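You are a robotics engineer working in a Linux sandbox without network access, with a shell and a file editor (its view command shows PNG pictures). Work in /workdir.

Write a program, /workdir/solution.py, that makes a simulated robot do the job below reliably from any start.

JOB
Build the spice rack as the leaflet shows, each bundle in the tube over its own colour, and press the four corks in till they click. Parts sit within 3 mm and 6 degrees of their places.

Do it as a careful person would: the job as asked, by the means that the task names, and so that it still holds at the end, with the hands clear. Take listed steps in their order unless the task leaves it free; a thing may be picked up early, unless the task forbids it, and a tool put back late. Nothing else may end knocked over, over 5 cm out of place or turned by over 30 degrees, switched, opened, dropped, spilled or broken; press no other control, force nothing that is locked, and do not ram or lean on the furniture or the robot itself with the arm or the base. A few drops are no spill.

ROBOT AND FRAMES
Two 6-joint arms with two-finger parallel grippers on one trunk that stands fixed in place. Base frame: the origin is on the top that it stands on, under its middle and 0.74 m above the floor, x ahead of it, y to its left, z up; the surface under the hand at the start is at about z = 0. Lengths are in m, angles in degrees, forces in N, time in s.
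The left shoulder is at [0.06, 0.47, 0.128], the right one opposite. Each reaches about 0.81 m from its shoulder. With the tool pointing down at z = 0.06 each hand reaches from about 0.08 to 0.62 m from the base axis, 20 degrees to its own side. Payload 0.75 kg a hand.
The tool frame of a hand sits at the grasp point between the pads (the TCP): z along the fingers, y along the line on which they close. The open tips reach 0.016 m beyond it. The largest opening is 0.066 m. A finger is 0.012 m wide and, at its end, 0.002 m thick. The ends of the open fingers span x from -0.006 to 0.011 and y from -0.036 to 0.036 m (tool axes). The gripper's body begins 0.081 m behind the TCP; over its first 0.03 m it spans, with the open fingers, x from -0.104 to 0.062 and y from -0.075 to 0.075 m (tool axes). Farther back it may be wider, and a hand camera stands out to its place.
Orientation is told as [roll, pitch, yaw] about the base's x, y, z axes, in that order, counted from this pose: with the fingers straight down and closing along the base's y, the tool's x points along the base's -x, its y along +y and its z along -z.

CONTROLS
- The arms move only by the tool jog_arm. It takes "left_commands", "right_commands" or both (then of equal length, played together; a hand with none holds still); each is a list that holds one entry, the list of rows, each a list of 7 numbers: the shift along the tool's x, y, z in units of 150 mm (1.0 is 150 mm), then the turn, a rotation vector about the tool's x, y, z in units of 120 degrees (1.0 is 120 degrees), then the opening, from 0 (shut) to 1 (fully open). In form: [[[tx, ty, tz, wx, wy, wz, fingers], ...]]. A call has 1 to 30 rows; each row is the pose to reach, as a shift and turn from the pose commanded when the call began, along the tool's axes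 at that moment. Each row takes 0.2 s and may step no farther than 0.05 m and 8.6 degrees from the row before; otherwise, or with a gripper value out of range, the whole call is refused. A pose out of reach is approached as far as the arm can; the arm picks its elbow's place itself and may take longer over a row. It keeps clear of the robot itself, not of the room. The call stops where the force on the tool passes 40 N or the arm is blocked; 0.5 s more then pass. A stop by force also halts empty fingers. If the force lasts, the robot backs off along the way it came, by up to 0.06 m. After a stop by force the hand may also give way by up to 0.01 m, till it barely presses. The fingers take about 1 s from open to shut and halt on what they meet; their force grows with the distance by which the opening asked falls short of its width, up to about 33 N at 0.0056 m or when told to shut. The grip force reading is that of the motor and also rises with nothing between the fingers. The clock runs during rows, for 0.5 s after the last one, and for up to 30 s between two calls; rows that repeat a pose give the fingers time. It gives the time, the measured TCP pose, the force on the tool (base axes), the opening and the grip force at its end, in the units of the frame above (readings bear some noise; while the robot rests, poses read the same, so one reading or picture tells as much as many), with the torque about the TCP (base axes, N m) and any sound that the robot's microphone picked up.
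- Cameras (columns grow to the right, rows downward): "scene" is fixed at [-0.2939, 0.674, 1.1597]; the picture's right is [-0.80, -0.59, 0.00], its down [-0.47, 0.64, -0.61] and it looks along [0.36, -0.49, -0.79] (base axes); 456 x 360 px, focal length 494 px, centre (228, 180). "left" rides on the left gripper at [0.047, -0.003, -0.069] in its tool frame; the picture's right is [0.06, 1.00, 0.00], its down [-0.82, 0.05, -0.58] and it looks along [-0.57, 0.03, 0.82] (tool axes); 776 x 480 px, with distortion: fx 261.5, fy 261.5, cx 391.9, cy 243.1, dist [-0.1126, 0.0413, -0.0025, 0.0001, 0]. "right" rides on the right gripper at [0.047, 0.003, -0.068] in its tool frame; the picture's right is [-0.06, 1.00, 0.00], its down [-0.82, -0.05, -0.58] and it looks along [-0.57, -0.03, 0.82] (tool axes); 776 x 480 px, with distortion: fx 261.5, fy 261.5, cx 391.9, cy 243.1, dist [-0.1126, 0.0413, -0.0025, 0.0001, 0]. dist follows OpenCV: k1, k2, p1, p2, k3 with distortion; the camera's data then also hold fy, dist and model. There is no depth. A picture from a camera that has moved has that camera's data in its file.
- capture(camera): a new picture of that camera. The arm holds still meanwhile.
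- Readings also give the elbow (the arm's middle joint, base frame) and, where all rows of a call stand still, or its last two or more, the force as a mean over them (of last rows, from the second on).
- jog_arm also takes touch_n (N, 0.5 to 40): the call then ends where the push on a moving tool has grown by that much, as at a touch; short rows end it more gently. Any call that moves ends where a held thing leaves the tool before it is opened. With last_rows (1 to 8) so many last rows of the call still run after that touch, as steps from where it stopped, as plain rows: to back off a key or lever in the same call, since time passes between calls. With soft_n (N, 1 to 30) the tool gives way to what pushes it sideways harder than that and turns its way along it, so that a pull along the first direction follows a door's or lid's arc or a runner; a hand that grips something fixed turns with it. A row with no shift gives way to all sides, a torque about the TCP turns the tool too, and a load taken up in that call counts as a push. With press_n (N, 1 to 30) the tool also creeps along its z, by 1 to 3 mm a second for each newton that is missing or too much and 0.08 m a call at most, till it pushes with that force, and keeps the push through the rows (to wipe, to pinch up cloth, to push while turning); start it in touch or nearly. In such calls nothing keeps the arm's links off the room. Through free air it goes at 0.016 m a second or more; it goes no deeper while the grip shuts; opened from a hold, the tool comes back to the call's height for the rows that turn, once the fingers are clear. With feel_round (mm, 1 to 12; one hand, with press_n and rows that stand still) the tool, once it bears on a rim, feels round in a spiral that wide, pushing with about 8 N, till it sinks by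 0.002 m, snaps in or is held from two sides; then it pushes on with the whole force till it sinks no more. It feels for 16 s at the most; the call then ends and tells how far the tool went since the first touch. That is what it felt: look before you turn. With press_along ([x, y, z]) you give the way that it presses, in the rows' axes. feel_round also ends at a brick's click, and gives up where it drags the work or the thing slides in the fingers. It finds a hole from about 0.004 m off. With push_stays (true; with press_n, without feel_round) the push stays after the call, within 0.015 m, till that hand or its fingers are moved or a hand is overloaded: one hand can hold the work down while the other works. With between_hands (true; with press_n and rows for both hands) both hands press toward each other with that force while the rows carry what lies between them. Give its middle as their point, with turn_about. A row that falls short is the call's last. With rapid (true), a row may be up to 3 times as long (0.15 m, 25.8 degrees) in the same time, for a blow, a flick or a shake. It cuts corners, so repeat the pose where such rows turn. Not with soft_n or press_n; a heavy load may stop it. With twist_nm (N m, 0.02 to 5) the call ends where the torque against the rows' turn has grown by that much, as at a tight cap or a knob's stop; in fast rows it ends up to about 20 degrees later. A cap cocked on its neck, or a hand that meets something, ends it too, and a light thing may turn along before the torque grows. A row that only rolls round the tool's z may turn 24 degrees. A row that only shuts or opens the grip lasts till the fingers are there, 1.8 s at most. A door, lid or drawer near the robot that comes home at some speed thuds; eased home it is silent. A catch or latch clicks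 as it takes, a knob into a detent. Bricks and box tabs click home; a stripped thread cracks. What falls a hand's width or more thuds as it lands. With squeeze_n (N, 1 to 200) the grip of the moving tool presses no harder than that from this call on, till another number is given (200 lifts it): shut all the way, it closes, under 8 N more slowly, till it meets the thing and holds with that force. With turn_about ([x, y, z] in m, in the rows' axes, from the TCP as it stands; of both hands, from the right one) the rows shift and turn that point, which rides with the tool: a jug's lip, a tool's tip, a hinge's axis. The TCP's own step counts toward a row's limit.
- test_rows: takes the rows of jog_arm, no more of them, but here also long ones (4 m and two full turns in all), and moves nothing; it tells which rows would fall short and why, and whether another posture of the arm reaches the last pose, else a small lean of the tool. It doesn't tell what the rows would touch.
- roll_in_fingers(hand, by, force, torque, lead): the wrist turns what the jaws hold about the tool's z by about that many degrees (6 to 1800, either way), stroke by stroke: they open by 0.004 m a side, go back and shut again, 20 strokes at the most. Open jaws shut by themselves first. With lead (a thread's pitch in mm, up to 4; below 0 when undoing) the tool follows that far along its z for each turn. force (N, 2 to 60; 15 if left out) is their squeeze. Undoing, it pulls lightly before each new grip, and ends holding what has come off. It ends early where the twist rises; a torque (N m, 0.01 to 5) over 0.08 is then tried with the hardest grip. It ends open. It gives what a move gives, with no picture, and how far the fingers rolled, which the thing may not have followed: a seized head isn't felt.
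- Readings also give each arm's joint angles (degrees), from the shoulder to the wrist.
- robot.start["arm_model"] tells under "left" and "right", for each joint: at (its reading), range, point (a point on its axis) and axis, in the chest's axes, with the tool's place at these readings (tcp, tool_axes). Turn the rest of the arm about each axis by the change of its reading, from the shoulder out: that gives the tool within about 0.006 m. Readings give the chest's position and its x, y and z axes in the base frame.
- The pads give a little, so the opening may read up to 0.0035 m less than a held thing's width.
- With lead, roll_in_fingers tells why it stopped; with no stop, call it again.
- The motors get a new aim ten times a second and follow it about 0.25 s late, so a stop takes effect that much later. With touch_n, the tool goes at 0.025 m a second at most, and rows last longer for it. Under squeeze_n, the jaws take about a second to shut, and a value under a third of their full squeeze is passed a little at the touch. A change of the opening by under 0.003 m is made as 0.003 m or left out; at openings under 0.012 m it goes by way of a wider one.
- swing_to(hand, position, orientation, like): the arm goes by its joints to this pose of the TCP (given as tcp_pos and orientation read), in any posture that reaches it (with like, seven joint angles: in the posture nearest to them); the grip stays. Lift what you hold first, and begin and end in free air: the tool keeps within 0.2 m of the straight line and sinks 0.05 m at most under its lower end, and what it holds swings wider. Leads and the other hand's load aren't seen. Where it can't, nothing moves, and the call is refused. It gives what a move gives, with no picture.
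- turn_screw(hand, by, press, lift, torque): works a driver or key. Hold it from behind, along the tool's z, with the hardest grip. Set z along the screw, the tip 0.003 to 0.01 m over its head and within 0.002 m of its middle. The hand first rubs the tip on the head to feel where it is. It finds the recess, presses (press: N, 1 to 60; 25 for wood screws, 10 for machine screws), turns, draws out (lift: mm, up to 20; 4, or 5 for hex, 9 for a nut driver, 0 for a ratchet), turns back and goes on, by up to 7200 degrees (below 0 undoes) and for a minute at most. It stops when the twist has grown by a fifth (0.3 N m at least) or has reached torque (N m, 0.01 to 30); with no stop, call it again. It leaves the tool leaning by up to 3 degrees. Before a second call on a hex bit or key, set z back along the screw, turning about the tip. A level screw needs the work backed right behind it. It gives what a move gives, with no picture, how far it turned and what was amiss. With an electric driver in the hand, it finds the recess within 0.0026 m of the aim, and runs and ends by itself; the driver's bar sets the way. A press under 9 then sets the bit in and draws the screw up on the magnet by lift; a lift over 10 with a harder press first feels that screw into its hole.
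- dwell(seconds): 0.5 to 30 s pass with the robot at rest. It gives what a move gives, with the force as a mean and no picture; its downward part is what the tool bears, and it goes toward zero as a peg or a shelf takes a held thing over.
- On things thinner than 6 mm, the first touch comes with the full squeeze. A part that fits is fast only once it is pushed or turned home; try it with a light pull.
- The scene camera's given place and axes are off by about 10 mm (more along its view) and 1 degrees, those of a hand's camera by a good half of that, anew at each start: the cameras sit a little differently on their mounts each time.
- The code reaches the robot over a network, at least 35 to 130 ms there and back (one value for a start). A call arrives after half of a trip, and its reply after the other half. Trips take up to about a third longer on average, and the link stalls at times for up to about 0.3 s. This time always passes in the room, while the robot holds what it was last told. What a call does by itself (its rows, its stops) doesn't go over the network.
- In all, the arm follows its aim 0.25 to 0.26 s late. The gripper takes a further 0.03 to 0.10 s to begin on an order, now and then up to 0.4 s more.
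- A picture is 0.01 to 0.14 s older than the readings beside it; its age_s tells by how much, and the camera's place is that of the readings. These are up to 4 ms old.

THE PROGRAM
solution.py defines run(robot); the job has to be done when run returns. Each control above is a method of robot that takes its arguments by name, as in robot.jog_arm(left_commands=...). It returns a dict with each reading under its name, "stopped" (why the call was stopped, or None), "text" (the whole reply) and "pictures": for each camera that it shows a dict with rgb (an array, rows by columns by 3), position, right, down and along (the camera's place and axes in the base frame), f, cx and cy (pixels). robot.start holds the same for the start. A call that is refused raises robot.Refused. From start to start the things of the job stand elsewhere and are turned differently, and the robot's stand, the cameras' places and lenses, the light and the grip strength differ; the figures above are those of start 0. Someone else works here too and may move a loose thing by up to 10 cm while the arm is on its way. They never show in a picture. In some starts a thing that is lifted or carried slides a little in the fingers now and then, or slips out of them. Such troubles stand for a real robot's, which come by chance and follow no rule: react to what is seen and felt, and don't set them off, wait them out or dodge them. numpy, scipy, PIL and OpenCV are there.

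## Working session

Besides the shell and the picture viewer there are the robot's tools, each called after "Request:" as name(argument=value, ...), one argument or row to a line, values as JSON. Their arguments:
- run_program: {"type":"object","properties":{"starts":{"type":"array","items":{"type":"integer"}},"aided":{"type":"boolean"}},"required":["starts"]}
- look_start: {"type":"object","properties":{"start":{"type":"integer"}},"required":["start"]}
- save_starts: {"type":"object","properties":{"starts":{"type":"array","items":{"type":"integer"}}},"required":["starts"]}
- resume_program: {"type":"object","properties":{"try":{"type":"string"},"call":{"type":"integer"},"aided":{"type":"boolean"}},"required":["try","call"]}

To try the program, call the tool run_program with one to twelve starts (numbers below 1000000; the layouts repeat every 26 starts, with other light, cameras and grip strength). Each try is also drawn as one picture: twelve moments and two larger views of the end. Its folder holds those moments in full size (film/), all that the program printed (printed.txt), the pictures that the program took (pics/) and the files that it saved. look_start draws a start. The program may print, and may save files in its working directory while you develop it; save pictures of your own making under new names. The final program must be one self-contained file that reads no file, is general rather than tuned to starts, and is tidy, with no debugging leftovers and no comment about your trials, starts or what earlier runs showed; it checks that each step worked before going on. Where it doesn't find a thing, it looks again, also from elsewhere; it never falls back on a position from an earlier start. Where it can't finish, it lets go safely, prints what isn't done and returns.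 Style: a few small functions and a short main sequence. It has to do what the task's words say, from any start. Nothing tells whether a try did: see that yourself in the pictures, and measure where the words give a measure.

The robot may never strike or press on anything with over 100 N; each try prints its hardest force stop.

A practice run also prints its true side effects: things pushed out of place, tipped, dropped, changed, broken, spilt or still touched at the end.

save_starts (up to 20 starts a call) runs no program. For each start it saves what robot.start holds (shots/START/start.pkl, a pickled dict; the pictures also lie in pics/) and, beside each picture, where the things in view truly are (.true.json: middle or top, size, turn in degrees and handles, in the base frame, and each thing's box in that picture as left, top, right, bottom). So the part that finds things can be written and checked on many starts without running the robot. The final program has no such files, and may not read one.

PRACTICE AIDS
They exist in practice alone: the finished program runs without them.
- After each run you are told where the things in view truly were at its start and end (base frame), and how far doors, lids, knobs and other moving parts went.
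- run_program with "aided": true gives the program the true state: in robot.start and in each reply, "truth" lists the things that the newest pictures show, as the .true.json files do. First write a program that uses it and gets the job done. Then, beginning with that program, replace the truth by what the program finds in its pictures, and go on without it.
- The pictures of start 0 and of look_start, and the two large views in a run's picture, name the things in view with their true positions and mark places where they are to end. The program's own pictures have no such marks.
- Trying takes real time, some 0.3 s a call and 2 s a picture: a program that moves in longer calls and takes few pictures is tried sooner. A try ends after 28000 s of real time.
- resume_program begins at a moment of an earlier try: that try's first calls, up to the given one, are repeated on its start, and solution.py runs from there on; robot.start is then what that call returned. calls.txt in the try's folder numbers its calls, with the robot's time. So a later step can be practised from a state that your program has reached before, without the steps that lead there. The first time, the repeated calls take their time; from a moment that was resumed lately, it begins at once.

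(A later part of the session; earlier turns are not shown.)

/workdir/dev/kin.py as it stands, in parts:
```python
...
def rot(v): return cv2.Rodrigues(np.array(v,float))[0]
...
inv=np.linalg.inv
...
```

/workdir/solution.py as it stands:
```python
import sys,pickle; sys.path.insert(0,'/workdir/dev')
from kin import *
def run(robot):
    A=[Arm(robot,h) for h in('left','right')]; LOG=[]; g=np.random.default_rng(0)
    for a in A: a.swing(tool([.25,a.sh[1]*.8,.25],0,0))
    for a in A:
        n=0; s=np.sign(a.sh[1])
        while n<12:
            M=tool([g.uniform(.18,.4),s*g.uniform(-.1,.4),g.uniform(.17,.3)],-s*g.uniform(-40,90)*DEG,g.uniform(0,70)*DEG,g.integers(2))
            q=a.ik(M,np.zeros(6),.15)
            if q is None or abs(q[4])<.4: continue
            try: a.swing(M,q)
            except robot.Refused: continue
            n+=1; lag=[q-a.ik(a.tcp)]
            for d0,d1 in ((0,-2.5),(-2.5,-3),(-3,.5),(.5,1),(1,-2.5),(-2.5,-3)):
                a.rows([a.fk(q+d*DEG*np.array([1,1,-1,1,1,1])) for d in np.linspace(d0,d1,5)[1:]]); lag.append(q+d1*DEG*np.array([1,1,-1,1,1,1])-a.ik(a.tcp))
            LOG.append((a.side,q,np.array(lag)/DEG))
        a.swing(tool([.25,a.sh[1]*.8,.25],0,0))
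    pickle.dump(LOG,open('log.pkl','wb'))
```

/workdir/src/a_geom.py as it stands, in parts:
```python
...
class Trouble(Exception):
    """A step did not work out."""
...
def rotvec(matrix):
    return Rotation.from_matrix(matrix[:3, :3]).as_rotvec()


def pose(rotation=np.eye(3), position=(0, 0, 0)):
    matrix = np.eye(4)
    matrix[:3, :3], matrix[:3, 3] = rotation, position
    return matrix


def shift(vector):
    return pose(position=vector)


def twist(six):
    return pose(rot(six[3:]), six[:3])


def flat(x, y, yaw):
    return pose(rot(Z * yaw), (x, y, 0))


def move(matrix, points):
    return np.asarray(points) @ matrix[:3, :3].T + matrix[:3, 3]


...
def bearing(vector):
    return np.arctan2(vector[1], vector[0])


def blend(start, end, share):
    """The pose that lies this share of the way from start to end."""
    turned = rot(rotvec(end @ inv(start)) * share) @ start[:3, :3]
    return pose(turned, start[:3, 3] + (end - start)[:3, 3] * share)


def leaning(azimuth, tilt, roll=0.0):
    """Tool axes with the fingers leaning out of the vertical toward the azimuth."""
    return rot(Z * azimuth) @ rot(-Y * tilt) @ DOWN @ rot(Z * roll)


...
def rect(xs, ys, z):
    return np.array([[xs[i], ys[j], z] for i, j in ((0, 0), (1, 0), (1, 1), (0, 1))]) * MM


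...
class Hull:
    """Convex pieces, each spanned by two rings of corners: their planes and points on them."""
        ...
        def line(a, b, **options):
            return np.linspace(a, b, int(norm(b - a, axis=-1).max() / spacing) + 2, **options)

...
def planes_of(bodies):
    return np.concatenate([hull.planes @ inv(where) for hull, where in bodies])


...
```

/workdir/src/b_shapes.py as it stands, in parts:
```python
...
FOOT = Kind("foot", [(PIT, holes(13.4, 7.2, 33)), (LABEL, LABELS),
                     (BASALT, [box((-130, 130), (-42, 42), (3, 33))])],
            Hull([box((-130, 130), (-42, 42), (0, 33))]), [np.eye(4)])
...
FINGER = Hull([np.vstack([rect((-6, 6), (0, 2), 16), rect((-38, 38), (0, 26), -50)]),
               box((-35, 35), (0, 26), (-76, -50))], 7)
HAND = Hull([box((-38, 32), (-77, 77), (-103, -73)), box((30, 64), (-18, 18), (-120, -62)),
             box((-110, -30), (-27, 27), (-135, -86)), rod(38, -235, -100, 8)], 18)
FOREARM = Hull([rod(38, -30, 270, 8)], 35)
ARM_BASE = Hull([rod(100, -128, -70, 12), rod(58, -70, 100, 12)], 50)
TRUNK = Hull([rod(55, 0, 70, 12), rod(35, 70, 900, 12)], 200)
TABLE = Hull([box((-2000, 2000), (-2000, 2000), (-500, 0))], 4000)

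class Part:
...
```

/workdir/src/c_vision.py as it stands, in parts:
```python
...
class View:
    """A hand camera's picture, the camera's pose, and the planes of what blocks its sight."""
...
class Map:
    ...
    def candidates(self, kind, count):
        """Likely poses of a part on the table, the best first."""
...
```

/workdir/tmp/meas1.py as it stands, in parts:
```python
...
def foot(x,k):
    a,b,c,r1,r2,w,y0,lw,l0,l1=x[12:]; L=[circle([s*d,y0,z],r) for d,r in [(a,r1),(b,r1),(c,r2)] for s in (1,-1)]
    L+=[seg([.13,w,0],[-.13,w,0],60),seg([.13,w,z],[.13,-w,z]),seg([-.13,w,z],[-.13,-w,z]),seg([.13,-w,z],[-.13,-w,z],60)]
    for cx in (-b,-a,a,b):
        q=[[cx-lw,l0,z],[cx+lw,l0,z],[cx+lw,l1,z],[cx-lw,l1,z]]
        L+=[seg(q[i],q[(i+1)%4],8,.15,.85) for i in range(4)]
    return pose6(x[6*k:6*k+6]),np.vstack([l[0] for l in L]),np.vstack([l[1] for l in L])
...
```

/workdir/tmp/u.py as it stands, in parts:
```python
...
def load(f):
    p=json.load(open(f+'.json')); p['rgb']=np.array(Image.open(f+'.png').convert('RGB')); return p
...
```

```bash
cd /workdir && mkdir -p dbg && cat > src/d_arm.py <<'E'


# ---------------------------------------------------------------- the arms

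WIDE_OPEN = 0.066


def camera_pose(picture):
    axes = np.c_[picture["right"], picture["down"], picture["along"]]
    return pose(Rotation.from_matrix(axes).as_matrix(), picture["position"])


class Arm:
    """One arm's kinematics and moves. Joints and poses are the true ones, as calibrated."""

    def __init__(self, robot, side):
        model = robot.start["arm_model"][side]
        self.robot, self.side = robot, side
        self.signs = np.array([-1, 1, 1, -1, 1, -1]) if side == "left" else np.ones(6)
        self.limits = np.sort([self.radians(ends) for ends in np.transpose(model["range"])], axis=0)
        spans = np.diff([*np.array(model["point"])[[1, 3, 5]], model["tcp"]], axis=0)
        waist, shoulder = self.radians(model["at"])[:2]
        self.shoulder = np.add(model["point"][1], robot.start["chest position"])
        self.links = norm(spans, axis=1)
        self.bend = np.arctan2(spans[0] @ rot(Z * waist) @ X, spans[0, 2]) - shoulder
        self.errors = np.zeros(14)
        self.load, self.grip, self.opening, self.table_colour = None, None, WIDE_OPEN, None
        self.note(robot.start)
        self.aim = self.read
        self.mount = inv(self.forward(self.read)) @ camera_pose(robot.start["pictures"][side])

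    def radians(self, angles):
        return np.delete(angles, 2) * self.signs * DEG

    def note(self, reply):
        axes = Rotation.from_euler("xyz", reply[self.side + "_orientation"], degrees=True).as_matrix()
        rough = self.radians(reply[self.side + "_joint angles"])
        fine = self.postures(pose(axes @ DOWN, reply[self.side + "_tcp_pos"]), -1)
        self.read = next((q for q in fine if abs(q - rough).max() < DEG), rough)
        self.width, self.reply = reply[self.side + "_width"], reply

    def forearm(self, q):
        waist = rot(Z * q[0])
        elbow = self.shoulder + waist @ rot(Y * (q[1] + self.bend)) @ Z * self.links[0]
        return pose(waist @ rot(Y * (q[1] + q[2])), elbow)

    def forward(self, q):
        wrist = pose(rot(Z * q[3]) @ rot(Y * q[4]) @ rot(Z * q[5]), Z * self.links[1])
        return self.forearm(q) @ wrist @ shift(Z * self.links[2])

    def postures(self, tool, margin=4 * DEG):
        """The sets of joint angles that give this tool pose."""
        upper, fore, hand = self.links
        wrist = tool[:3, 3] - tool[:3, 2] * hand - self.shoulder
        cosine = (wrist @ wrist - upper ** 2 - fore ** 2) / (2 * upper * fore)
        if abs(cosine) >= 1:
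            return []
        elbow, waist = np.arccos(cosine), bearing(wrist)
        lift = np.arccos(wrist[2] / norm(wrist)) - np.arctan2(fore * np.sin(elbow), upper + fore * cosine)
        rest = (rot(Z * waist) @ rot(Y * (lift + elbow))).T @ tool[:3, :3]
        both = np.array([[waist, lift - self.bend, elbow + self.bend, bearing(way * rest[:, 2]),
                          way * np.arccos(np.clip(rest[2, 2], -1, 1)),
                          np.arctan2(way * rest[2, 1], -way * rest[2, 0])] for way in (1, -1)])
        return [q for q in both if (q > self.limits[0] + margin).all() and (q < self.limits[1] - margin).all()]

    def follow(self, tool, q, margin=DEG):
        """The posture for this tool pose that continues posture q, if there is one."""
        return next((new for new in self.postures(tool, margin) if abs(new - q).max() < 60 * DEG), None)

    def leverage(self, q):
        """How far out the shoulder and the elbow carry the wrist."""
        fore = self.links[1] * np.sin(q[1] + q[2])
        return np.array([self.links[0] * np.sin(q[1] + self.bend) + fore, fore])

    def slack(self, q, errors=None):
        """By how much the joints truly stand beyond their readings: offsets, and sag under weight."""
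        errors = self.errors if errors is None else errors
        return errors[:6] + np.r_[0, errors[12:] * self.leverage(q), 0, 0, 0]

    def camera(self, read, errors=None):
        errors = self.errors if errors is None else errors
        return self.forward(read + self.slack(read, errors)) @ self.mount @ twist(errors[6:12])

    def play(self, q):
        """How far the aim has to lead each joint to move it against friction, backward and forward."""
        reach = self.leverage(q)[0]
        return np.array([[-0.1, -0.3 - 4.5 * reach, -0.8, -0.18, -0.22, -0.12],
                         [0.1, 0.3 - 1.3 * reach, 0.0, 0.18, 0.22, 0.12]]) * DEG

    @property
    def q(self):
        return self.read + self.slack(self.read)

    @property
    def tool(self):
        return self.forward(self.q)

    def fingers(self, tool, opening):
        return [(FINGER, tool @ pose(rot(Z * turn)) @ shift(Y * opening / 2)) for turn in (0, np.pi)]

    def limbs(self, q):
        return [(HAND, self.forward(q)), (FOREARM, self.forearm(q))]

    def bodies(self, q):
        """The arm in this posture, with what it holds."""
        tool = self.forward(q)
        held = [(self.load.kind.hull, tool @ inv(self.grip))] if self.load else []
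        return self.fingers(tool, self.width) + self.limbs(q) + held

    def aims(self, path):
        """What to command so that the soft joints pass through these postures."""
        before, lead, aims = self.q, self.aim - self.read, []
        for q in path:
            back, forth = self.play(q)
            lead = np.where(q - before > 2e-4, np.maximum(lead, forth), lead)
            lead = np.where(q - before < -2e-4, np.minimum(lead, back), lead)
            before = np.where(abs(q - before) > 2e-4, q, before)
            aims.append(q - self.slack(q) + lead)
        return aims

    def swing(self, q):
        back, forth = self.play(q)
        aim = q - self.slack(q) + np.where(q > self.q, forth, back)
        tool = self.forward(aim)
        angles = Rotation.from_matrix(tool[:3, :3] @ DOWN).as_euler("xyz", degrees=True)
        try:
            self.note(self.robot.swing_to(hand=self.side, position=tool[:3, 3].tolist(),
                                          orientation=angles.tolist(),
                                          like=np.insert(aim * self.signs / DEG, 2, 0).tolist()))
        except self.robot.Refused as refusal:
            raise Trouble(f"the {self.side} arm cannot swing there: {refusal}") from refusal
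        self.aim = aim
        if self.reply["stopped"] or abs(self.q - q).max() > 8 * DEG:
            self.aim = self.read
            raise Trouble(f"the {self.side} arm was stopped on its way")

    def jog(self, aims, **options):
        steps = [inv(self.forward(self.aim)) @ self.forward(aim) for aim in aims]
        rows = [[*(step[:3, 3] / 0.15), *(rotvec(step) / (120 * DEG)), self.opening / WIDE_OPEN]
                for step in steps]
        self.note(self.robot.jog_arm(**{self.side + "_commands": [np.array(rows).tolist()]}, **options))
        self.aim = aims[-1]
        if self.reply["stopped"] or "press_n" in options:
            self.aim = self.read + np.clip(self.aim - self.read, *self.play(self.q))

    def glide(self, goal, pace=0.008):
        """Moves the tool along a straight line."""
        start, path = self.tool, [self.q]
        length = max(norm((goal - start)[:3, 3]) / pace, norm(rotvec(goal @ inv(start))) / (3 * DEG))
        for share in np.linspace(0, 1, int(np.clip(length + 1, 2, 30)) + 1)[1:]:
            path.append(self.follow(blend(start, goal, share), path[-1]))
            if path[-1] is None:
                raise Trouble(f"the {self.side} arm cannot reach along there")
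        try:
            self.jog(self.aims(path[1:]))
        except self.robot.Refused as refusal:
            raise Trouble(f"the {self.side} arm cannot glide there: {refusal}") from refusal

    def open_to(self, width, **options):
        self.opening = float(np.clip(width, 0, WIDE_OPEN))
        self.jog([self.aim], **options)
E
cat > src/e_world.py <<'E'


# ---------------------------------------------------------------- moving about and looking

SIGHT_LINE = 12 * DEG


class World:
    """The arms, what is known to be on the table, and safe ways among it all."""

    def __init__(self, robot):
        self.robot, self.arms = robot, [Arm(robot, side) for side in ("left", "right")]
        self.fixed = [(TRUNK, np.eye(4))] + [(ARM_BASE, shift(arm.shoulder)) for arm in self.arms]
        self.unseen = [(UNSEEN, np.eye(4))]
        self.parts, self.foot, self.sightings = [], None, []
        self.chance = np.random.default_rng(0)

    def other(self, arm):
        return self.arms[arm is self.arms[0]]

    def things(self, *without):
        held = [arm.load for arm in self.arms]
        return self.fixed + [part.body for part in self.parts if part not in (*without, *held)]

    def obstacles(self, arm):
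        other = self.other(arm)
        return planes_of(self.things() + self.unseen + other.bodies(other.q) + [(TABLE, np.eye(4))])

    def route(self, arm, goal):
        """Postures that lead to the goal with room all round."""
        planes, start = self.obstacles(arm), arm.q

        def room(q):
            return gap(arm.bodies(q), planes)

        def free(a, b):
            shares = np.linspace(0, 1, int(abs(b - a) @ [40, 40, 35, 15, 20, 10]) + 3)[1:-1]
            return all(room(a + (b - a) * share) > min(0.03, ends[0] + 0.05 * abs(a + (b - a) * share - start).max(),
                                                       ends[1] + 0.05 * abs(a + (b - a) * share - goal).max())
                       for share in self.chance.permutation(shares))

        def raised(q, heights):
            tools = [shift(Z * height) @ arm.forward(q) for height in heights]
            return [[]] + [[new] for tool in tools if (new := arm.follow(tool, q)) is not None]

        ends = room(start) - 0.003, room(goal) - 0.003
        routes = [a + b for a in raised(start, (0.06, 0.14)) for b in raised(goal, (0.06, 0.14))]
        for _ in range(150):
            noise = self.chance.normal(0, (0.25, 0.3, 0.3, 0.4, 0.4, 0.4)) - (0, 0.3, 0, 0, 0, 0)
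            vias = [np.clip(q + noise, *(arm.limits + [[0.1], [-0.1]])) for q in (start, (start + goal) / 2, goal)]
            routes += [vias[1:2], vias[::2]]
        for vias in routes:
            stops = [start, *vias, goal]
            if all(room(q) > 0.025 for q in vias) and all(free(a, b) for a, b in zip(stops, stops[1:])):
                return stops
        raise Trouble(f"the {arm.side} arm finds no free way")

    def travel(self, arm, goal):
        stops = self.route(arm, goal)
        for a, b in zip(stops, stops[1:]):
            for q in np.linspace(a, b, int(abs(b - a).max() / (100 * DEG)) + 2)[1:]:
                arm.swing(q)

    def reach(self, arm, tools):
        """Goes to the first of these tool poses that can be reached. Tells whether there was one."""
        planes = self.obstacles(arm)
        for tool in tools:
            for q in sorted(arm.postures(tool), key=lambda q: abs(q[3]) + abs(q - arm.q).sum() / 4):
                if abs(q[4]) > 15 * DEG and gap(arm.bodies(q), planes) > 0.025:
                    try:
                        self.travel(arm, q)
                        return True
                    except Trouble:
                        pass
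        return False

    def park(self, arm):
        side = np.sign(arm.shoulder[1])
        self.reach(arm, [pose(DOWN, (0.25, side * y, z)) for y in (0.4, 0.5) for z in (0.25, 0.32)])

    def view(self, arm, *without):
        """A new picture from this hand, which knows what blocks its sight, bar the parts named."""
        picture = self.robot.capture(camera=arm.side)["pictures"][arm.side]
        return View(picture, arm.camera(arm.read), self.blocks(arm, *without), arm.table_colour)

    def blocks(self, arm, *without):
        other = self.other(arm)
        hands = planes_of(arm.fingers(arm.tool, arm.width) + other.bodies(other.q)[:4])
        hands[..., 3] -= 0.007 if self.unseen else 0.002
        return hands


def looking(arm, point, azimuth, slant, distance, roll=0):
    """The tool pose from which the hand's camera looks at the point."""
    axes = leaning(azimuth, slant, roll)
    return pose(axes @ rot(Y * SIGHT_LINE), point - axes[:, 2] * distance) @ shift(-arm.mount[:3, 3])
E
cat > src/f_survey.py <<'E'


# ---------------------------------------------------------------- calibrating and finding

Sighting = namedtuple("Sighting", "arm read camera part found")
ERROR_SPREAD = np.array([0.02] * 3 + [0.06] * 3 + [0.006] * 3 + [0.01] * 3 + [0.02] * 2)
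TABLE_CORNERS = (0.03, -0.62), (0.68, 0.62)
LOOSELY, WIDE_SPANS = (20, 20, 20, 4, 4, 4), (12, 8, 6, 4, 3, 2, 2)
ON_TABLE = (6, 6, 0.3, 0.1, 0.1, 4)

# Round the foot: azimuth from the shoulder's, slant from the vertical, distance and roll.
ORBIT = [(0, 24, 0.24, 0), (-35, 39, 0.19, 0), (35, 39, 0.19, 0), (0, 54, 0.2, 0), (-80, 24, 0.2, 0),
         (-100, -4, 0.22, 180), (-50, 36, 0.19, 180), (-20, 11, 0.2, 180)]
SURVEY = [(0.2, 0.12), (0.37, 0.12), (0.48, 0.32), (0.34, 0.35), (0.2, 0.38)]


def adjust(world):
    """Fits both arms' errors, and the sighted parts' places, to all sightings. Gives the worst misfit."""
    parts = list(dict.fromkeys(sighting.part for sighting in world.sightings))
    floor = np.diag([2e-4] * 3 + [1e-3] * 3) ** 2
    weights = [inv(np.linalg.cholesky(4 * sighting.found.cover + floor)) for sighting in world.sightings]

    def unpack(values):
        steps = values[28:].reshape(-1, 3)
        places = [shift(part.pose[:3, 3]) @ flat(*step) @ pose(part.pose[:3, :3]) for part, step in zip(parts, steps)]
        return dict(zip(world.arms, values[:28].reshape(2, 14))), dict(zip(parts, places))

    def misfits(values):
        errors, places = unpack(values)
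        rows = [values[:28] / np.tile(ERROR_SPREAD, 2), values[28:]]
        for (arm, read, camera, part, found), weight in zip(world.sightings, weights):
            expected = camera @ inv(arm.camera(read, errors[arm])) @ places[part]
            rows.append(weight @ np.r_[(expected - found.pose)[:3, 3], rotvec(expected @ inv(found.pose))])
        return np.concatenate(rows)

    start = np.r_[world.arms[0].errors, world.arms[1].errors, np.zeros(3 * len(parts))]
    best = least_squares(misfits, start, x_scale=1e-3, loss="soft_l1", f_scale=2, ftol=1e-4)
    errors, places = unpack(best.x)
    for arm in world.arms:
        arm.errors = errors[arm]
    for part in parts:
        part.pose = places[part]
    return abs(best.fun[len(start):]).max()


def spot_foot(view, guess=None):
    """The foot's pose as this one picture shows it, if it does."""
    fits = [] if guess is None else [fit([view], FOOT.look, guess, LOOSELY, spans=WIDE_SPANS)]
    if not fits or fits[0].score < 0.8:
        corners = TABLE_CORNERS if guess is None else (guess[:3, 3] - 0.25, guess[:3, 3] + 0.25)
        fits += [fit([view], FOOT.look, where, LOOSELY, spans=WIDE_SPANS)
                 for _, where in Map([view], 0.033, *corners).candidates(FOOT, 2)]
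    return max((found for found in fits if found.score > 0.65), key=lambda found: found.score, default=None)


def tour(world, spots):
    """Takes each hand over these spots of its side of the table."""
    for arm in world.arms:
        for x, y in spots:
            y *= np.sign(arm.shoulder[1])
            if world.reach(arm, [pose(DOWN, (x, y, z)) for z in (0.22, 0.27, 0.31)]):
                yield arm
        world.park(arm)


def find_foot(world):
    for arm in tour(world, [(0.26, 0.02), *SURVEY]):
        if found := spot_foot(world.view(arm)):
            world.park(arm)
            return Part(FOOT, flat(*found.pose[:2, 3], bearing(found.pose[:, 0])))
    raise Trouble("the foot is nowhere to be seen")


def orbit(world, arm, stations):
    """Sights the foot from these stations, refining the calibration with each."""
    for azimuth, slant, distance, roll in stations:
        top = move(world.foot.pose, Z * 0.033)
        azimuth = bearing(top - arm.shoulder) - np.sign(arm.shoulder[1]) * azimuth * DEG
        if world.reach(arm, [looking(arm, top, azimuth, slant * DEG, distance + more, roll * DEG)
                             for more in (0, 0.03)]):
            view = world.view(arm)
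            if found := spot_foot(view, world.foot.pose):
                world.sightings.append(Sighting(arm, arm.read, view.camera, world.foot, found))
                adjust(world)
    world.park(arm)


def calibrate(world):
    """Calibrates both arms on the foot; all over again if the sightings disagree."""
    for _ in range(4):
        world.sightings = []
        for arm in world.arms:
            arm.errors = np.zeros(14)
            world.park(arm)
        world.foot = find_foot(world)
        for arm, stations in zip(world.arms * 2, (ORBIT, ORBIT, ORBIT[:1])):
            orbit(world, arm, stations)
        counts = [sum(sighting.arm is arm for sighting in world.sightings) for arm in world.arms]
        if min(counts) >= 5 and adjust(world) < 8:
            return
    raise Trouble("the arms could not be calibrated")
E
python - <<'E'
s=open('/workdir/src/b_shapes.py').read()
s=s.replace('''TABLE = Hull(''','''UNSEEN = Hull([box((0, 900), (-900, 900), (0, 35)),
               np.vstack([rect((470, 900), (-400, 400), 0), rect((620, 900), (-400, 400), 270)])], 2000)
TABLE = Hull(''')
open('/workdir/src/b_shapes.py','w').write(s)
E
cat > build.py <<'E'
import glob,sys
s=''.join(open(f).read() for f in sorted(glob.glob('/workdir/src/*.py')))
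for d in sys.argv[1:]: s+='\n\n'+open(f'/workdir/dbg/{d}.py').read()
open('/workdir/solution.py','w').write(s); compile(s,'solution.py','exec'); print(len(s.splitlines()),'lines')
E
cat > dbg/cal.py <<'E'
import pickle,time
np.set_printoptions(precision=1,suppress=True,linewidth=170)
def run(robot):
    world=World(robot); LOG=[]; t0=time.time(); log=open('log.txt','w')
    cap=robot.capture
    _view=World.view
    def view(self,arm,*w):
        r=robot.capture(camera=arm.side); picture=r['pictures'][arm.side]
        LOG.append(dict(side=arm.side,pic=picture,read=[a.read for a in self.arms],w=[a.width for a in self.arms],truth=r.get('truth'),tag=tag[0]))
        return View(picture, arm.camera(arm.read), self.blocks(arm), arm.table_colour)
    World.view=view; tag=['cal']
    _spot=spot_foot
    def spot(view,guess=None):
        f=_spot(view,guess); print('spot',f and (round(f.score,2),f.pose[:3,3]*1000),file=log,flush=True); return f
    globals()['spot_foot']=spot
    calibrate(world); print('cal',len(LOG),len(world.sightings),round(adjust(world),1),round(time.time()-t0))
    tag[0]='survey'
    for arm in tour(world,SURVEY): world.view(arm)
    S=[(s.arm.side,s.read,s.camera,tuple(s.found)) for s in world.sightings]
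    pickle.dump((robot.start,world.foot.pose,[a.errors for a in world.arms],S,LOG),open('log.pkl','wb'))
E
python build.py cal
```

```text
808 lines
```

Request:
run_program(
  starts=[14,21],
  aided=true,
)

```text
start 14: the program ran to its end; ended at 82 s after 63 calls; force stops 0; side effects: none; picture: runs/015_start14/film.png
truly, at the start (base frame, m): basalt foot middle [0.357, 0.103, 0.017], turned -141.0 degrees; rack post middle [0.283, 0.323, 0.011], turned -7.0 degrees; rack post middle [0.28, -0.271, 0.011], turned -97.0 degrees; rack rail middle [0.198, 0.414, 0.008], turned -98.0 degrees; spice tube middle [0.265, -0.18, 0.013], turned 90.0 degrees; spice tube middle [0.265, -0.14, 0.013], turned 90.0 degrees; spice tube middle [0.236, -0.082, 0.013], turned 103.0 degrees; spice tube middle [0.463, -0.177, 0.013], turned 88.0 degrees; vanilla bundle middle [0.255, -0.23, 0.008], turned 90.0 degrees; cinnamon bundle middle [0.423, -0.062, 0.008], turned 99.0 degrees; lemongrass bundle middle [0.435, -0.13, 0.008], turned 90.0 degrees; vetiver bundle middle [0.414, -0.247, 0.008], turned 114.0 degrees; tube cork middle [0.242, -0.38, 0.013], turned -180.0 degrees; tube cork middle [0.588, -0.23, 0.013], turned -155.0 degrees; tube cork middle [0.352, 0.301, 0.013], turned -63.0 degrees; tube cork middle [0.344, 0.381, 0.013], turned 177.0 degrees
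truly, at the end (base frame, m): basalt foot middle [0.357, 0.103, 0.017], turned -141.0 degrees; rack post middle [0.283, 0.323, 0.011], turned -7.0 degrees; rack post middle [0.28, -0.271, 0.011], turned -97.0 degrees; rack rail middle [0.198, 0.414, 0.008], turned -98.0 degrees; spice tube middle [0.265, -0.18, 0.013], turned 90.0 degrees; spice tube middle [0.265, -0.14, 0.013], turned 90.0 degrees; spice tube middle [0.236, -0.082, 0.013], turned 103.0 degrees; spice tube middle [0.463, -0.177, 0.013], turned 88.0 degrees; vanilla bundle middle [0.255, -0.23, 0.008], turned 90.0 degrees; cinnamon bundle middle [0.423, -0.062, 0.008], turned 99.0 degrees; lemongrass bundle middle [0.435, -0.13, 0.008], turned 90.0 degrees; vetiver bundle middle [0.414, -0.247, 0.008], turned 114.0 degrees; tube cork middle [0.242, -0.38, 0.013], turned -180.0 degrees; tube cork middle [0.588, -0.23, 0.013], turned -155.0 degrees; tube cork middle [0.352, 0.301, 0.013], turned -63.0 degrees; tube cork middle [0.344, 0.381, 0.013], turned 177.0 degrees
cal 15 14 5.2 71

start 21: the program crashed; ended at 270 s after 156 calls; force stops 0; side effects: none; picture: runs/015_start21/film.png
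truly, at the start (base frame, m): basalt foot middle [0.295, 0.112, 0.017], turned 175.0 degrees; rack post middle [0.229, 0.394, 0.011], turned 18.0 degrees; rack post middle [0.208, -0.297, 0.011], turned 95.0 degrees; rack rail middle [0.314, 0.462, 0.008], turned -90.0 degrees; spice tube middle [0.255, -0.186, 0.013], turned 94.0 degrees; spice tube middle [0.265, -0.14, 0.013], turned 90.0 degrees; spice tube middle [0.254, 0.027, 0.013], turned 89.0 degrees; spice tube middle [0.445, -0.18, 0.013], turned 90.0 degrees; vanilla bundle middle [0.364, -0.271, 0.008], turned 91.0 degrees; cinnamon bundle middle [0.436, -0.063, 0.008], turned 98.0 degrees; lemongrass bundle middle [0.435, -0.13, 0.008], turned 90.0 degrees; vetiver bundle middle [0.415, -0.23, 0.008], turned 90.0 degrees; tube cork middle [0.322, -0.338, 0.013], turned 72.0 degrees; tube cork middle [0.571, -0.194, 0.013], turned -114.0 degrees; tube cork middle [0.45, 0.231, 0.013], turned 153.0 degrees; tube cork middle [0.463, 0.042, 0.013], turned 11.0 degrees
truly, at the end (base frame, m): basalt foot middle [0.295, 0.112, 0.017], turned 175.0 degrees; rack post middle [0.229, 0.394, 0.011], turned 18.0 degrees; rack post middle [0.208, -0.297, 0.011], turned 95.0 degrees; rack rail middle [0.314, 0.462, 0.008], turned -90.0 degrees; spice tube middle [0.255, -0.186, 0.013], turned 94.0 degrees; spice tube middle [0.265, -0.14, 0.013], turned 90.0 degrees; spice tube middle [0.254, 0.027, 0.013], turned 89.0 degrees; spice tube middle [0.445, -0.18, 0.013], turned 90.0 degrees; vanilla bundle middle [0.364, -0.271, 0.008], turned 91.0 degrees; cinnamon bundle middle [0.436, -0.063, 0.008], turned 98.0 degrees; lemongrass bundle middle [0.435, -0.13, 0.008], turned 90.0 degrees; vetiver bundle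 middle [0.415, -0.23, 0.008], turned 90.0 degrees; tube cork middle [0.322, -0.338, 0.013], turned 72.0 degrees; tube cork middle [0.571, -0.194, 0.013], turned -114.0 degrees; tube cork middle [0.45, 0.231, 0.013], turned 153.0 degrees; tube cork middle [0.463, 0.042, 0.013], turned 11.0 degrees
Traceback (most recent call last):
  File "solution.py", line 804, in run
    calibrate(world); print('cal',len(LOG),len(world.sightings),round(adjust(world),1),round(time.time()-t0))
    ~~~~~~~~~^^^^^^^
  File "solution.py", line 786, in calibrate
    raise Trouble("the arms could not be calibrated")
<run_path>.Trouble: the arms could not be calibrated
```

```bash
cd /workdir && ls runs/015_start21 && cat runs/015_start21/log.txt | head -40; cat runs/015_start14/log.txt; cut -c1-150 runs/015_start21/calls.txt | head -45 | tr '\n' ';'
```

```text
calls.txt
film
film.png
log.txt
pics
printed.txt
solution.py
spot (np.float64(0.87), array([297.8, 117.9, -15.9]))
spot (np.float64(0.92), array([300.8, 104.7, -12.8]))
spot (np.float64(0.92), array([315.4, 120.5,   3.5]))
spot (np.float64(0.86), array([303.2, 116.4,  -0.7]))
spot (np.float64(0.88), array([298.8, 116.6,  -1.1]))
spot (np.float64(0.94), array([300. , 117. ,  -1.7]))
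spot (np.float64(0.87), array([301. , 117.2,   0.8]))
spot (np.float64(0.88), array([300. , 114.6,   0.5]))
spot (np.float64(0.89), array([300.6, 115. ,  -0. ]))
spot (np.float64(0.9), array([301.9, 105.2,  -4.6]))
spot (np.float64(0.72), array([295.7, 118.5,   1.3]))
spot (np.float64(0.77), array([300.7, 115.2,   1.3]))
spot (np.float64(0.92), array([299.8, 114.7,   0.9]))
spot (np.float64(0.9), array([299.5, 113.3,  -0.3]))
spot (np.float64(0.88), array([298.4, 118.3, -15.5]))
spot (np.float64(0.92), array([300.9, 104.2, -12.7]))
spot (np.float64(0.91), array([315.8, 120.9,   3.2]))
spot (np.float64(0.85), array([303.3, 116.5,  -0.6]))
spot (np.float64(0.88), array([301. , 114.7,  -0.2]))
spot (np.float64(0.93), array([300. , 116.7,  -1.1]))
spot (np.float64(0.87), array([301. , 117.2,   1. ]))
spot (np.float64(0.88), array([300.3, 114.7,   1.1]))
spot (np.float64(0.89), array([300.8, 114.5,   0.5]))
spot (np.float64(0.88), array([301.7, 105.6,  -4.7]))
spot (np.float64(0.71), array([295.3, 117.9,   1. ]))
spot (np.float64(0.76), array([300.8, 115.3,   1.1]))
spot (np.float64(0.92), array([299.6, 114.8,   0.1]))
spot (np.float64(0.9), array([299.4, 114. ,  -0.4]))
spot (np.float64(0.89), array([298.1, 118.5, -15.6]))
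spot (np.float64(0.92), array([300.8, 104. , -12.8]))
spot (np.float64(0.91), array([316.1, 120.9,   3.3]))
spot (np.float64(0.85), array([303.4, 116.8,  -0.5]))
spot (np.float64(0.88), array([301. , 114.9,  -0.3]))
spot (np.float64(0.93), array([299.8, 116.8,  -0.5]))
spot (np.float64(0.88), array([301.4, 117.5,   0.8]))
spot (np.float64(0.89), array([300.7, 114.1,   0.9]))
spot (np.float64(0.89), array([301.8, 114. ,   0.2]))
spot (np.float64(0.89), array([301.9, 105.5,  -4.8]))
spot (np.float64(0.71), array([295.7, 118.2,   1.6]))
spot (np.float64(0.76), array([300.7, 114.7,   0.8]))
spot (np.float64(0.95), array([362.6,  87.9,   0.5]))
spot (np.float64(0.99), array([362.5,  91.3,   1.1]))
spot (np.float64(0.94), array([346. ,  87.1,   0.7]))
spot (np.float64(0.94), array([346.3,  95.5,   1. ]))
spot (np.float64(0.84), array([346.9,  99.1,  -0.6]))
spot (np.float64(0.99), array([345.9,  98.5,   0.1]))
spot (np.float64(0.89), array([345.5,  98. ,  -0.2]))
spot (np.float64(0.95), array([345. ,  98.1,   0.4]))
spot (np.float64(0.97), array([345.3,  99.9,   0.6]))
spot (np.float64(0.99), array([359. , 110.9,  16. ]))
spot (np.float64(0.95), array([354.3, 101.7,  -6.9]))
spot (np.float64(0.96), array([353.5, 106.8,   0.5]))
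spot (np.float64(0.98), array([351.3, 106.8,   0.1]))
spot (np.float64(0.93), array([355. , 106.8,   0. ]))
spot (np.float64(0.98), array([352.7, 107.4,  -0. ]))
1 1.6 s swing_to;2 3.9 s swing_to;3 6.0 s swing_to;4 6.0 s capture;5 13.5 s swing_to;6 14.9 s swing_to;7 15.0 s capture;8 16.9 s swing_to;9 17.1 s capture;10 21.8 s swing_to;11 23.3 s swing_to;12 23.4 s capture;13 25.6 s swing_to;14 25.6 s capture;15 28.0 s swing_to;16 28.0 s capture;17 30.2 s swing_to;18 32.0 s swing_to;19 32.1 s capture;20 34.5 s swing_to;21 34.5 s capture;22 36.9 s swing_to;23 36.9 s capture;24 39.1 s swing_to;25 40.9 s swing_to;26 43.0 s swing_to;27 43.1 s capture;28 48.9 s swing_to;29 49.0 s capture;30 54.2 s swing_to;31 54.3 s capture;32 59.3 s swing_to;33 61.0 s swing_to;34 61.1 s capture;35 64.2 s swing_to;36 66.0 s swing_to;37 67.5 s swing_to;38 67.6 s capture;39 69.7 s swing_to;40 70.5 s swing_to;41 71.3 s swing_to;42 73.5 s swing_to;43 73.5 s capture;44 81.1 s swing_to;45 82.6 s swing_to;
```

```bash
cd /workdir && cat > dbg/cal2.py <<'E'
import pickle,time
np.set_printoptions(precision=1,suppress=True,linewidth=170)
def run(robot):
    world=World(robot); LOG=[]; t0=time.time(); g=np.random.default_rng(1)
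    def view(self,arm,*w):
        r=robot.capture(camera=arm.side); picture=r['pictures'][arm.side]
        LOG.append(dict(side=arm.side,pic=picture,read=[a.read for a in self.arms],lead=arm.aim-arm.read,w=[a.width for a in self.arms],truth=r.get('truth'),tag=tag[0]))
        return View(picture, arm.camera(arm.read), self.blocks(arm), arm.table_colour)
    World.view=view; tag=['cal']
    for arm in world.arms: world.park(arm)
    world.foot=find_foot(world)
    for arm in world.arms: orbit(world,arm,ORBIT)
    tag[0]='more'
    for arm in world.arms:
        n=0
        while n<24:
            top=move(world.foot.pose,Z*.033)
            if world.reach(arm,[looking(arm,top,g.uniform(-np.pi,np.pi),g.uniform(0,65)*DEG,g.uniform(.17,.3),g.uniform(-np.pi,np.pi))]): world.view(arm); n+=1
        world.park(arm)
    tag[0]='survey'
    for arm in tour(world,SURVEY): world.view(arm)
    pickle.dump((robot.start,world.foot.pose,[a.errors for a in world.arms],LOG),open('log.pkl','wb'))
E
python build.py cal2
```

```text
810 lines
```

Request:
run_program(
  starts=[14,21,17],
  aided=true,
)

```text
start 14: the program crashed; ended at 49 s after 32 calls; force stops 0; side effects: none; picture: runs/016_start14/film.png
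truly, at the start (base frame, m): basalt foot middle [0.357, 0.103, 0.017], turned -141.0 degrees; rack post middle [0.283, 0.323, 0.011], turned -7.0 degrees; rack post middle [0.28, -0.271, 0.011], turned -97.0 degrees; rack rail middle [0.198, 0.414, 0.008], turned -98.0 degrees; spice tube middle [0.265, -0.18, 0.013], turned 90.0 degrees; spice tube middle [0.265, -0.14, 0.013], turned 90.0 degrees; spice tube middle [0.236, -0.082, 0.013], turned 103.0 degrees; spice tube middle [0.463, -0.177, 0.013], turned 88.0 degrees; vanilla bundle middle [0.255, -0.23, 0.008], turned 90.0 degrees; cinnamon bundle middle [0.423, -0.062, 0.008], turned 99.0 degrees; lemongrass bundle middle [0.435, -0.13, 0.008], turned 90.0 degrees; vetiver bundle middle [0.414, -0.247, 0.008], turned 114.0 degrees; tube cork middle [0.242, -0.38, 0.013], turned -180.0 degrees; tube cork middle [0.588, -0.23, 0.013], turned -155.0 degrees; tube cork middle [0.352, 0.301, 0.013], turned -63.0 degrees; tube cork middle [0.344, 0.381, 0.013], turned 177.0 degrees
truly, at the end (base frame, m): basalt foot middle [0.357, 0.103, 0.017], turned -141.0 degrees; rack post middle [0.283, 0.323, 0.011], turned -7.0 degrees; rack post middle [0.28, -0.271, 0.011], turned -97.0 degrees; rack rail middle [0.198, 0.414, 0.008], turned -98.0 degrees; spice tube middle [0.265, -0.18, 0.013], turned 90.0 degrees; spice tube middle [0.265, -0.14, 0.013], turned 90.0 degrees; spice tube middle [0.236, -0.082, 0.013], turned 103.0 degrees; spice tube middle [0.463, -0.177, 0.013], turned 88.0 degrees; vanilla bundle middle [0.255, -0.23, 0.008], turned 90.0 degrees; cinnamon bundle middle [0.423, -0.062, 0.008], turned 99.0 degrees; lemongrass bundle middle [0.435, -0.13, 0.008], turned 90.0 degrees; tube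 cork middle [0.242, -0.38, 0.013], turned -180.0 degrees; tube cork middle [0.588, -0.23, 0.013], turned -155.0 degrees; tube cork middle [0.352, 0.301, 0.013], turned -63.0 degrees; tube cork middle [0.344, 0.381, 0.013], turned 177.0 degrees; spice rack leaflet middle [0.618, 0.07, 0.133], turned -90.0 degrees
Traceback (most recent call last):
  File "solution.py", line 800, in run
    for arm in world.arms: orbit(world,arm,ORBIT)
                           ~~~~~^^^^^^^^^^^^^^^^^
  File "solution.py", line 766, in orbit
    view = world.view(arm)
  File "solution.py", line 796, in view
    return View(picture, arm.camera(arm.read), self.blocks(arm), arm.table_colour)
  File "solution.py", line 238, in __init__
    self.table_colour = self.commonest() if table_colour is None else table_colour
                        ~~~~~~~~~~~~~~^^
  File "solution.py", line 244, in commonest
    colours = remap(self.rgb, self.pixel(spots[self.sees(spots)])[None])[0]
              ~~~~~^^^^^^^^^^^^^^^^^^^^^^^^^^^^^^^^^^^^^^^^^^^^^^^^^^^^^
  File "solution.py", line 226, in remap
    return cv2.remap(image, pixels[..., 0], pixels[..., 1], cv2.INTER_LINEAR,
           ~~~~~~~~~^^^^^^^^^^^^^^^^^^^^^^^^^^^^^^^^^^^^^^^^^^^^^^^^^^^^^^^^^
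cv2.error: OpenCV(4.12.0) /io/opencv/modules/imgproc/src/imgwarp.cpp:1703: error: (-215:Assertion failed) !_map1.empty() in function 'remap'

start 21: the program ran to its end; ended at 249 s after 195 calls; force stops 0; side effects: none; picture: runs/016_start21/film.png
truly, at the start (base frame, m): basalt foot middle [0.295, 0.112, 0.017], turned 175.0 degrees; rack post middle [0.229, 0.394, 0.011], turned 18.0 degrees; rack post middle [0.208, -0.297, 0.011], turned 95.0 degrees; rack rail middle [0.314, 0.462, 0.008], turned -90.0 degrees; spice tube middle [0.255, -0.186, 0.013], turned 94.0 degrees; spice tube middle [0.265, -0.14, 0.013], turned 90.0 degrees; spice tube middle [0.254, 0.027, 0.013], turned 89.0 degrees; spice tube middle [0.445, -0.18, 0.013], turned 90.0 degrees; vanilla bundle middle [0.364, -0.271, 0.008], turned 91.0 degrees; cinnamon bundle middle [0.436, -0.063, 0.008], turned 98.0 degrees; lemongrass bundle middle [0.435, -0.13, 0.008], turned 90.0 degrees; vetiver bundle middle [0.415, -0.23, 0.008], turned 90.0 degrees; tube cork middle [0.322, -0.338, 0.013], turned 72.0 degrees; tube cork middle [0.571, -0.194, 0.013], turned -114.0 degrees; tube cork middle [0.45, 0.231, 0.013], turned 153.0 degrees; tube cork middle [0.463, 0.042, 0.013], turned 11.0 degrees
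truly, at the end (base frame, m): basalt foot middle [0.295, 0.112, 0.017], turned 175.0 degrees; rack post middle [0.229, 0.394, 0.011], turned 18.0 degrees; rack post middle [0.208, -0.297, 0.011], turned 95.0 degrees; rack rail middle [0.314, 0.462, 0.008], turned -90.0 degrees; spice tube middle [0.255, -0.186, 0.013], turned 94.0 degrees; spice tube middle [0.265, -0.14, 0.013], turned 90.0 degrees; spice tube middle [0.254, 0.027, 0.013], turned 89.0 degrees; spice tube middle [0.445, -0.18, 0.013], turned 90.0 degrees; vanilla bundle middle [0.364, -0.271, 0.008], turned 91.0 degrees; cinnamon bundle middle [0.436, -0.063, 0.008], turned 98.0 degrees; lemongrass bundle middle [0.435, -0.13, 0.008], turned 90.0 degrees; vetiver bundle middle [0.415, -0.23, 0.008], turned 90.0 degrees; tube cork middle [0.322, -0.338, 0.013], turned 72.0 degrees; tube cork middle [0.45, 0.231, 0.013], turned 153.0 degrees; tube cork middle [0.463, 0.042, 0.013], turned 11.0 degrees

start 17: the program ran to its end; ended at 256 s after 203 calls; force stops 0; side effects: none; picture: runs/016_start17/film.png
truly, at the start (base frame, m): basalt foot middle [0.336, 0.052, 0.017], turned 27.0 degrees; rack post middle [0.292, 0.375, 0.011], turned 7.0 degrees; rack post middle [0.343, -0.339, 0.011], turned 102.0 degrees; rack rail middle [0.207, 0.307, 0.008], turned -87.0 degrees; spice tube middle [0.265, -0.23, 0.013], turned 90.0 degrees; spice tube middle [0.265, -0.19, 0.013], turned 90.0 degrees; spice tube middle [0.197, -0.135, 0.013], turned 91.0 degrees; spice tube middle [0.462, -0.232, 0.013], turned 93.0 degrees; vanilla bundle middle [0.218, -0.284, 0.008], turned 90.0 degrees; cinnamon bundle middle [0.422, -0.113, 0.008], turned 69.0 degrees; lemongrass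 bundle middle [0.428, -0.184, 0.008], turned 90.0 degrees; vetiver bundle middle [0.45, -0.279, 0.008], turned 84.0 degrees; tube cork middle [0.202, -0.37, 0.013], turned 168.0 degrees; tube cork middle [0.587, -0.274, 0.013], turned 98.0 degrees; tube cork middle [0.286, 0.234, 0.013], turned 36.0 degrees; tube cork middle [0.392, 0.227, 0.013], turned -10.0 degrees
truly, at the end (base frame, m): basalt foot middle [0.336, 0.052, 0.017], turned 27.0 degrees; rack post middle [0.292, 0.375, 0.011], turned 7.0 degrees; rack post middle [0.343, -0.339, 0.011], turned 102.0 degrees; rack rail middle [0.207, 0.307, 0.008], turned -87.0 degrees; spice tube middle [0.265, -0.23, 0.013], turned 90.0 degrees; spice tube middle [0.265, -0.19, 0.013], turned 90.0 degrees; spice tube middle [0.197, -0.135, 0.013], turned 91.0 degrees; spice tube middle [0.462, -0.232, 0.013], turned 93.0 degrees; vanilla bundle middle [0.218, -0.284, 0.008], turned 90.0 degrees; cinnamon bundle middle [0.422, -0.113, 0.008], turned 69.0 degrees; lemongrass bundle middle [0.428, -0.184, 0.008], turned 90.0 degrees; vetiver bundle middle [0.45, -0.279, 0.008], turned 84.0 degrees; tube cork middle [0.202, -0.37, 0.013], turned 168.0 degrees; tube cork middle [0.587, -0.274, 0.013], turned 98.0 degrees; tube cork middle [0.286, 0.234, 0.013], turned 36.0 degrees; tube cork middle [0.392, 0.227, 0.013], turned -10.0 degrees
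```

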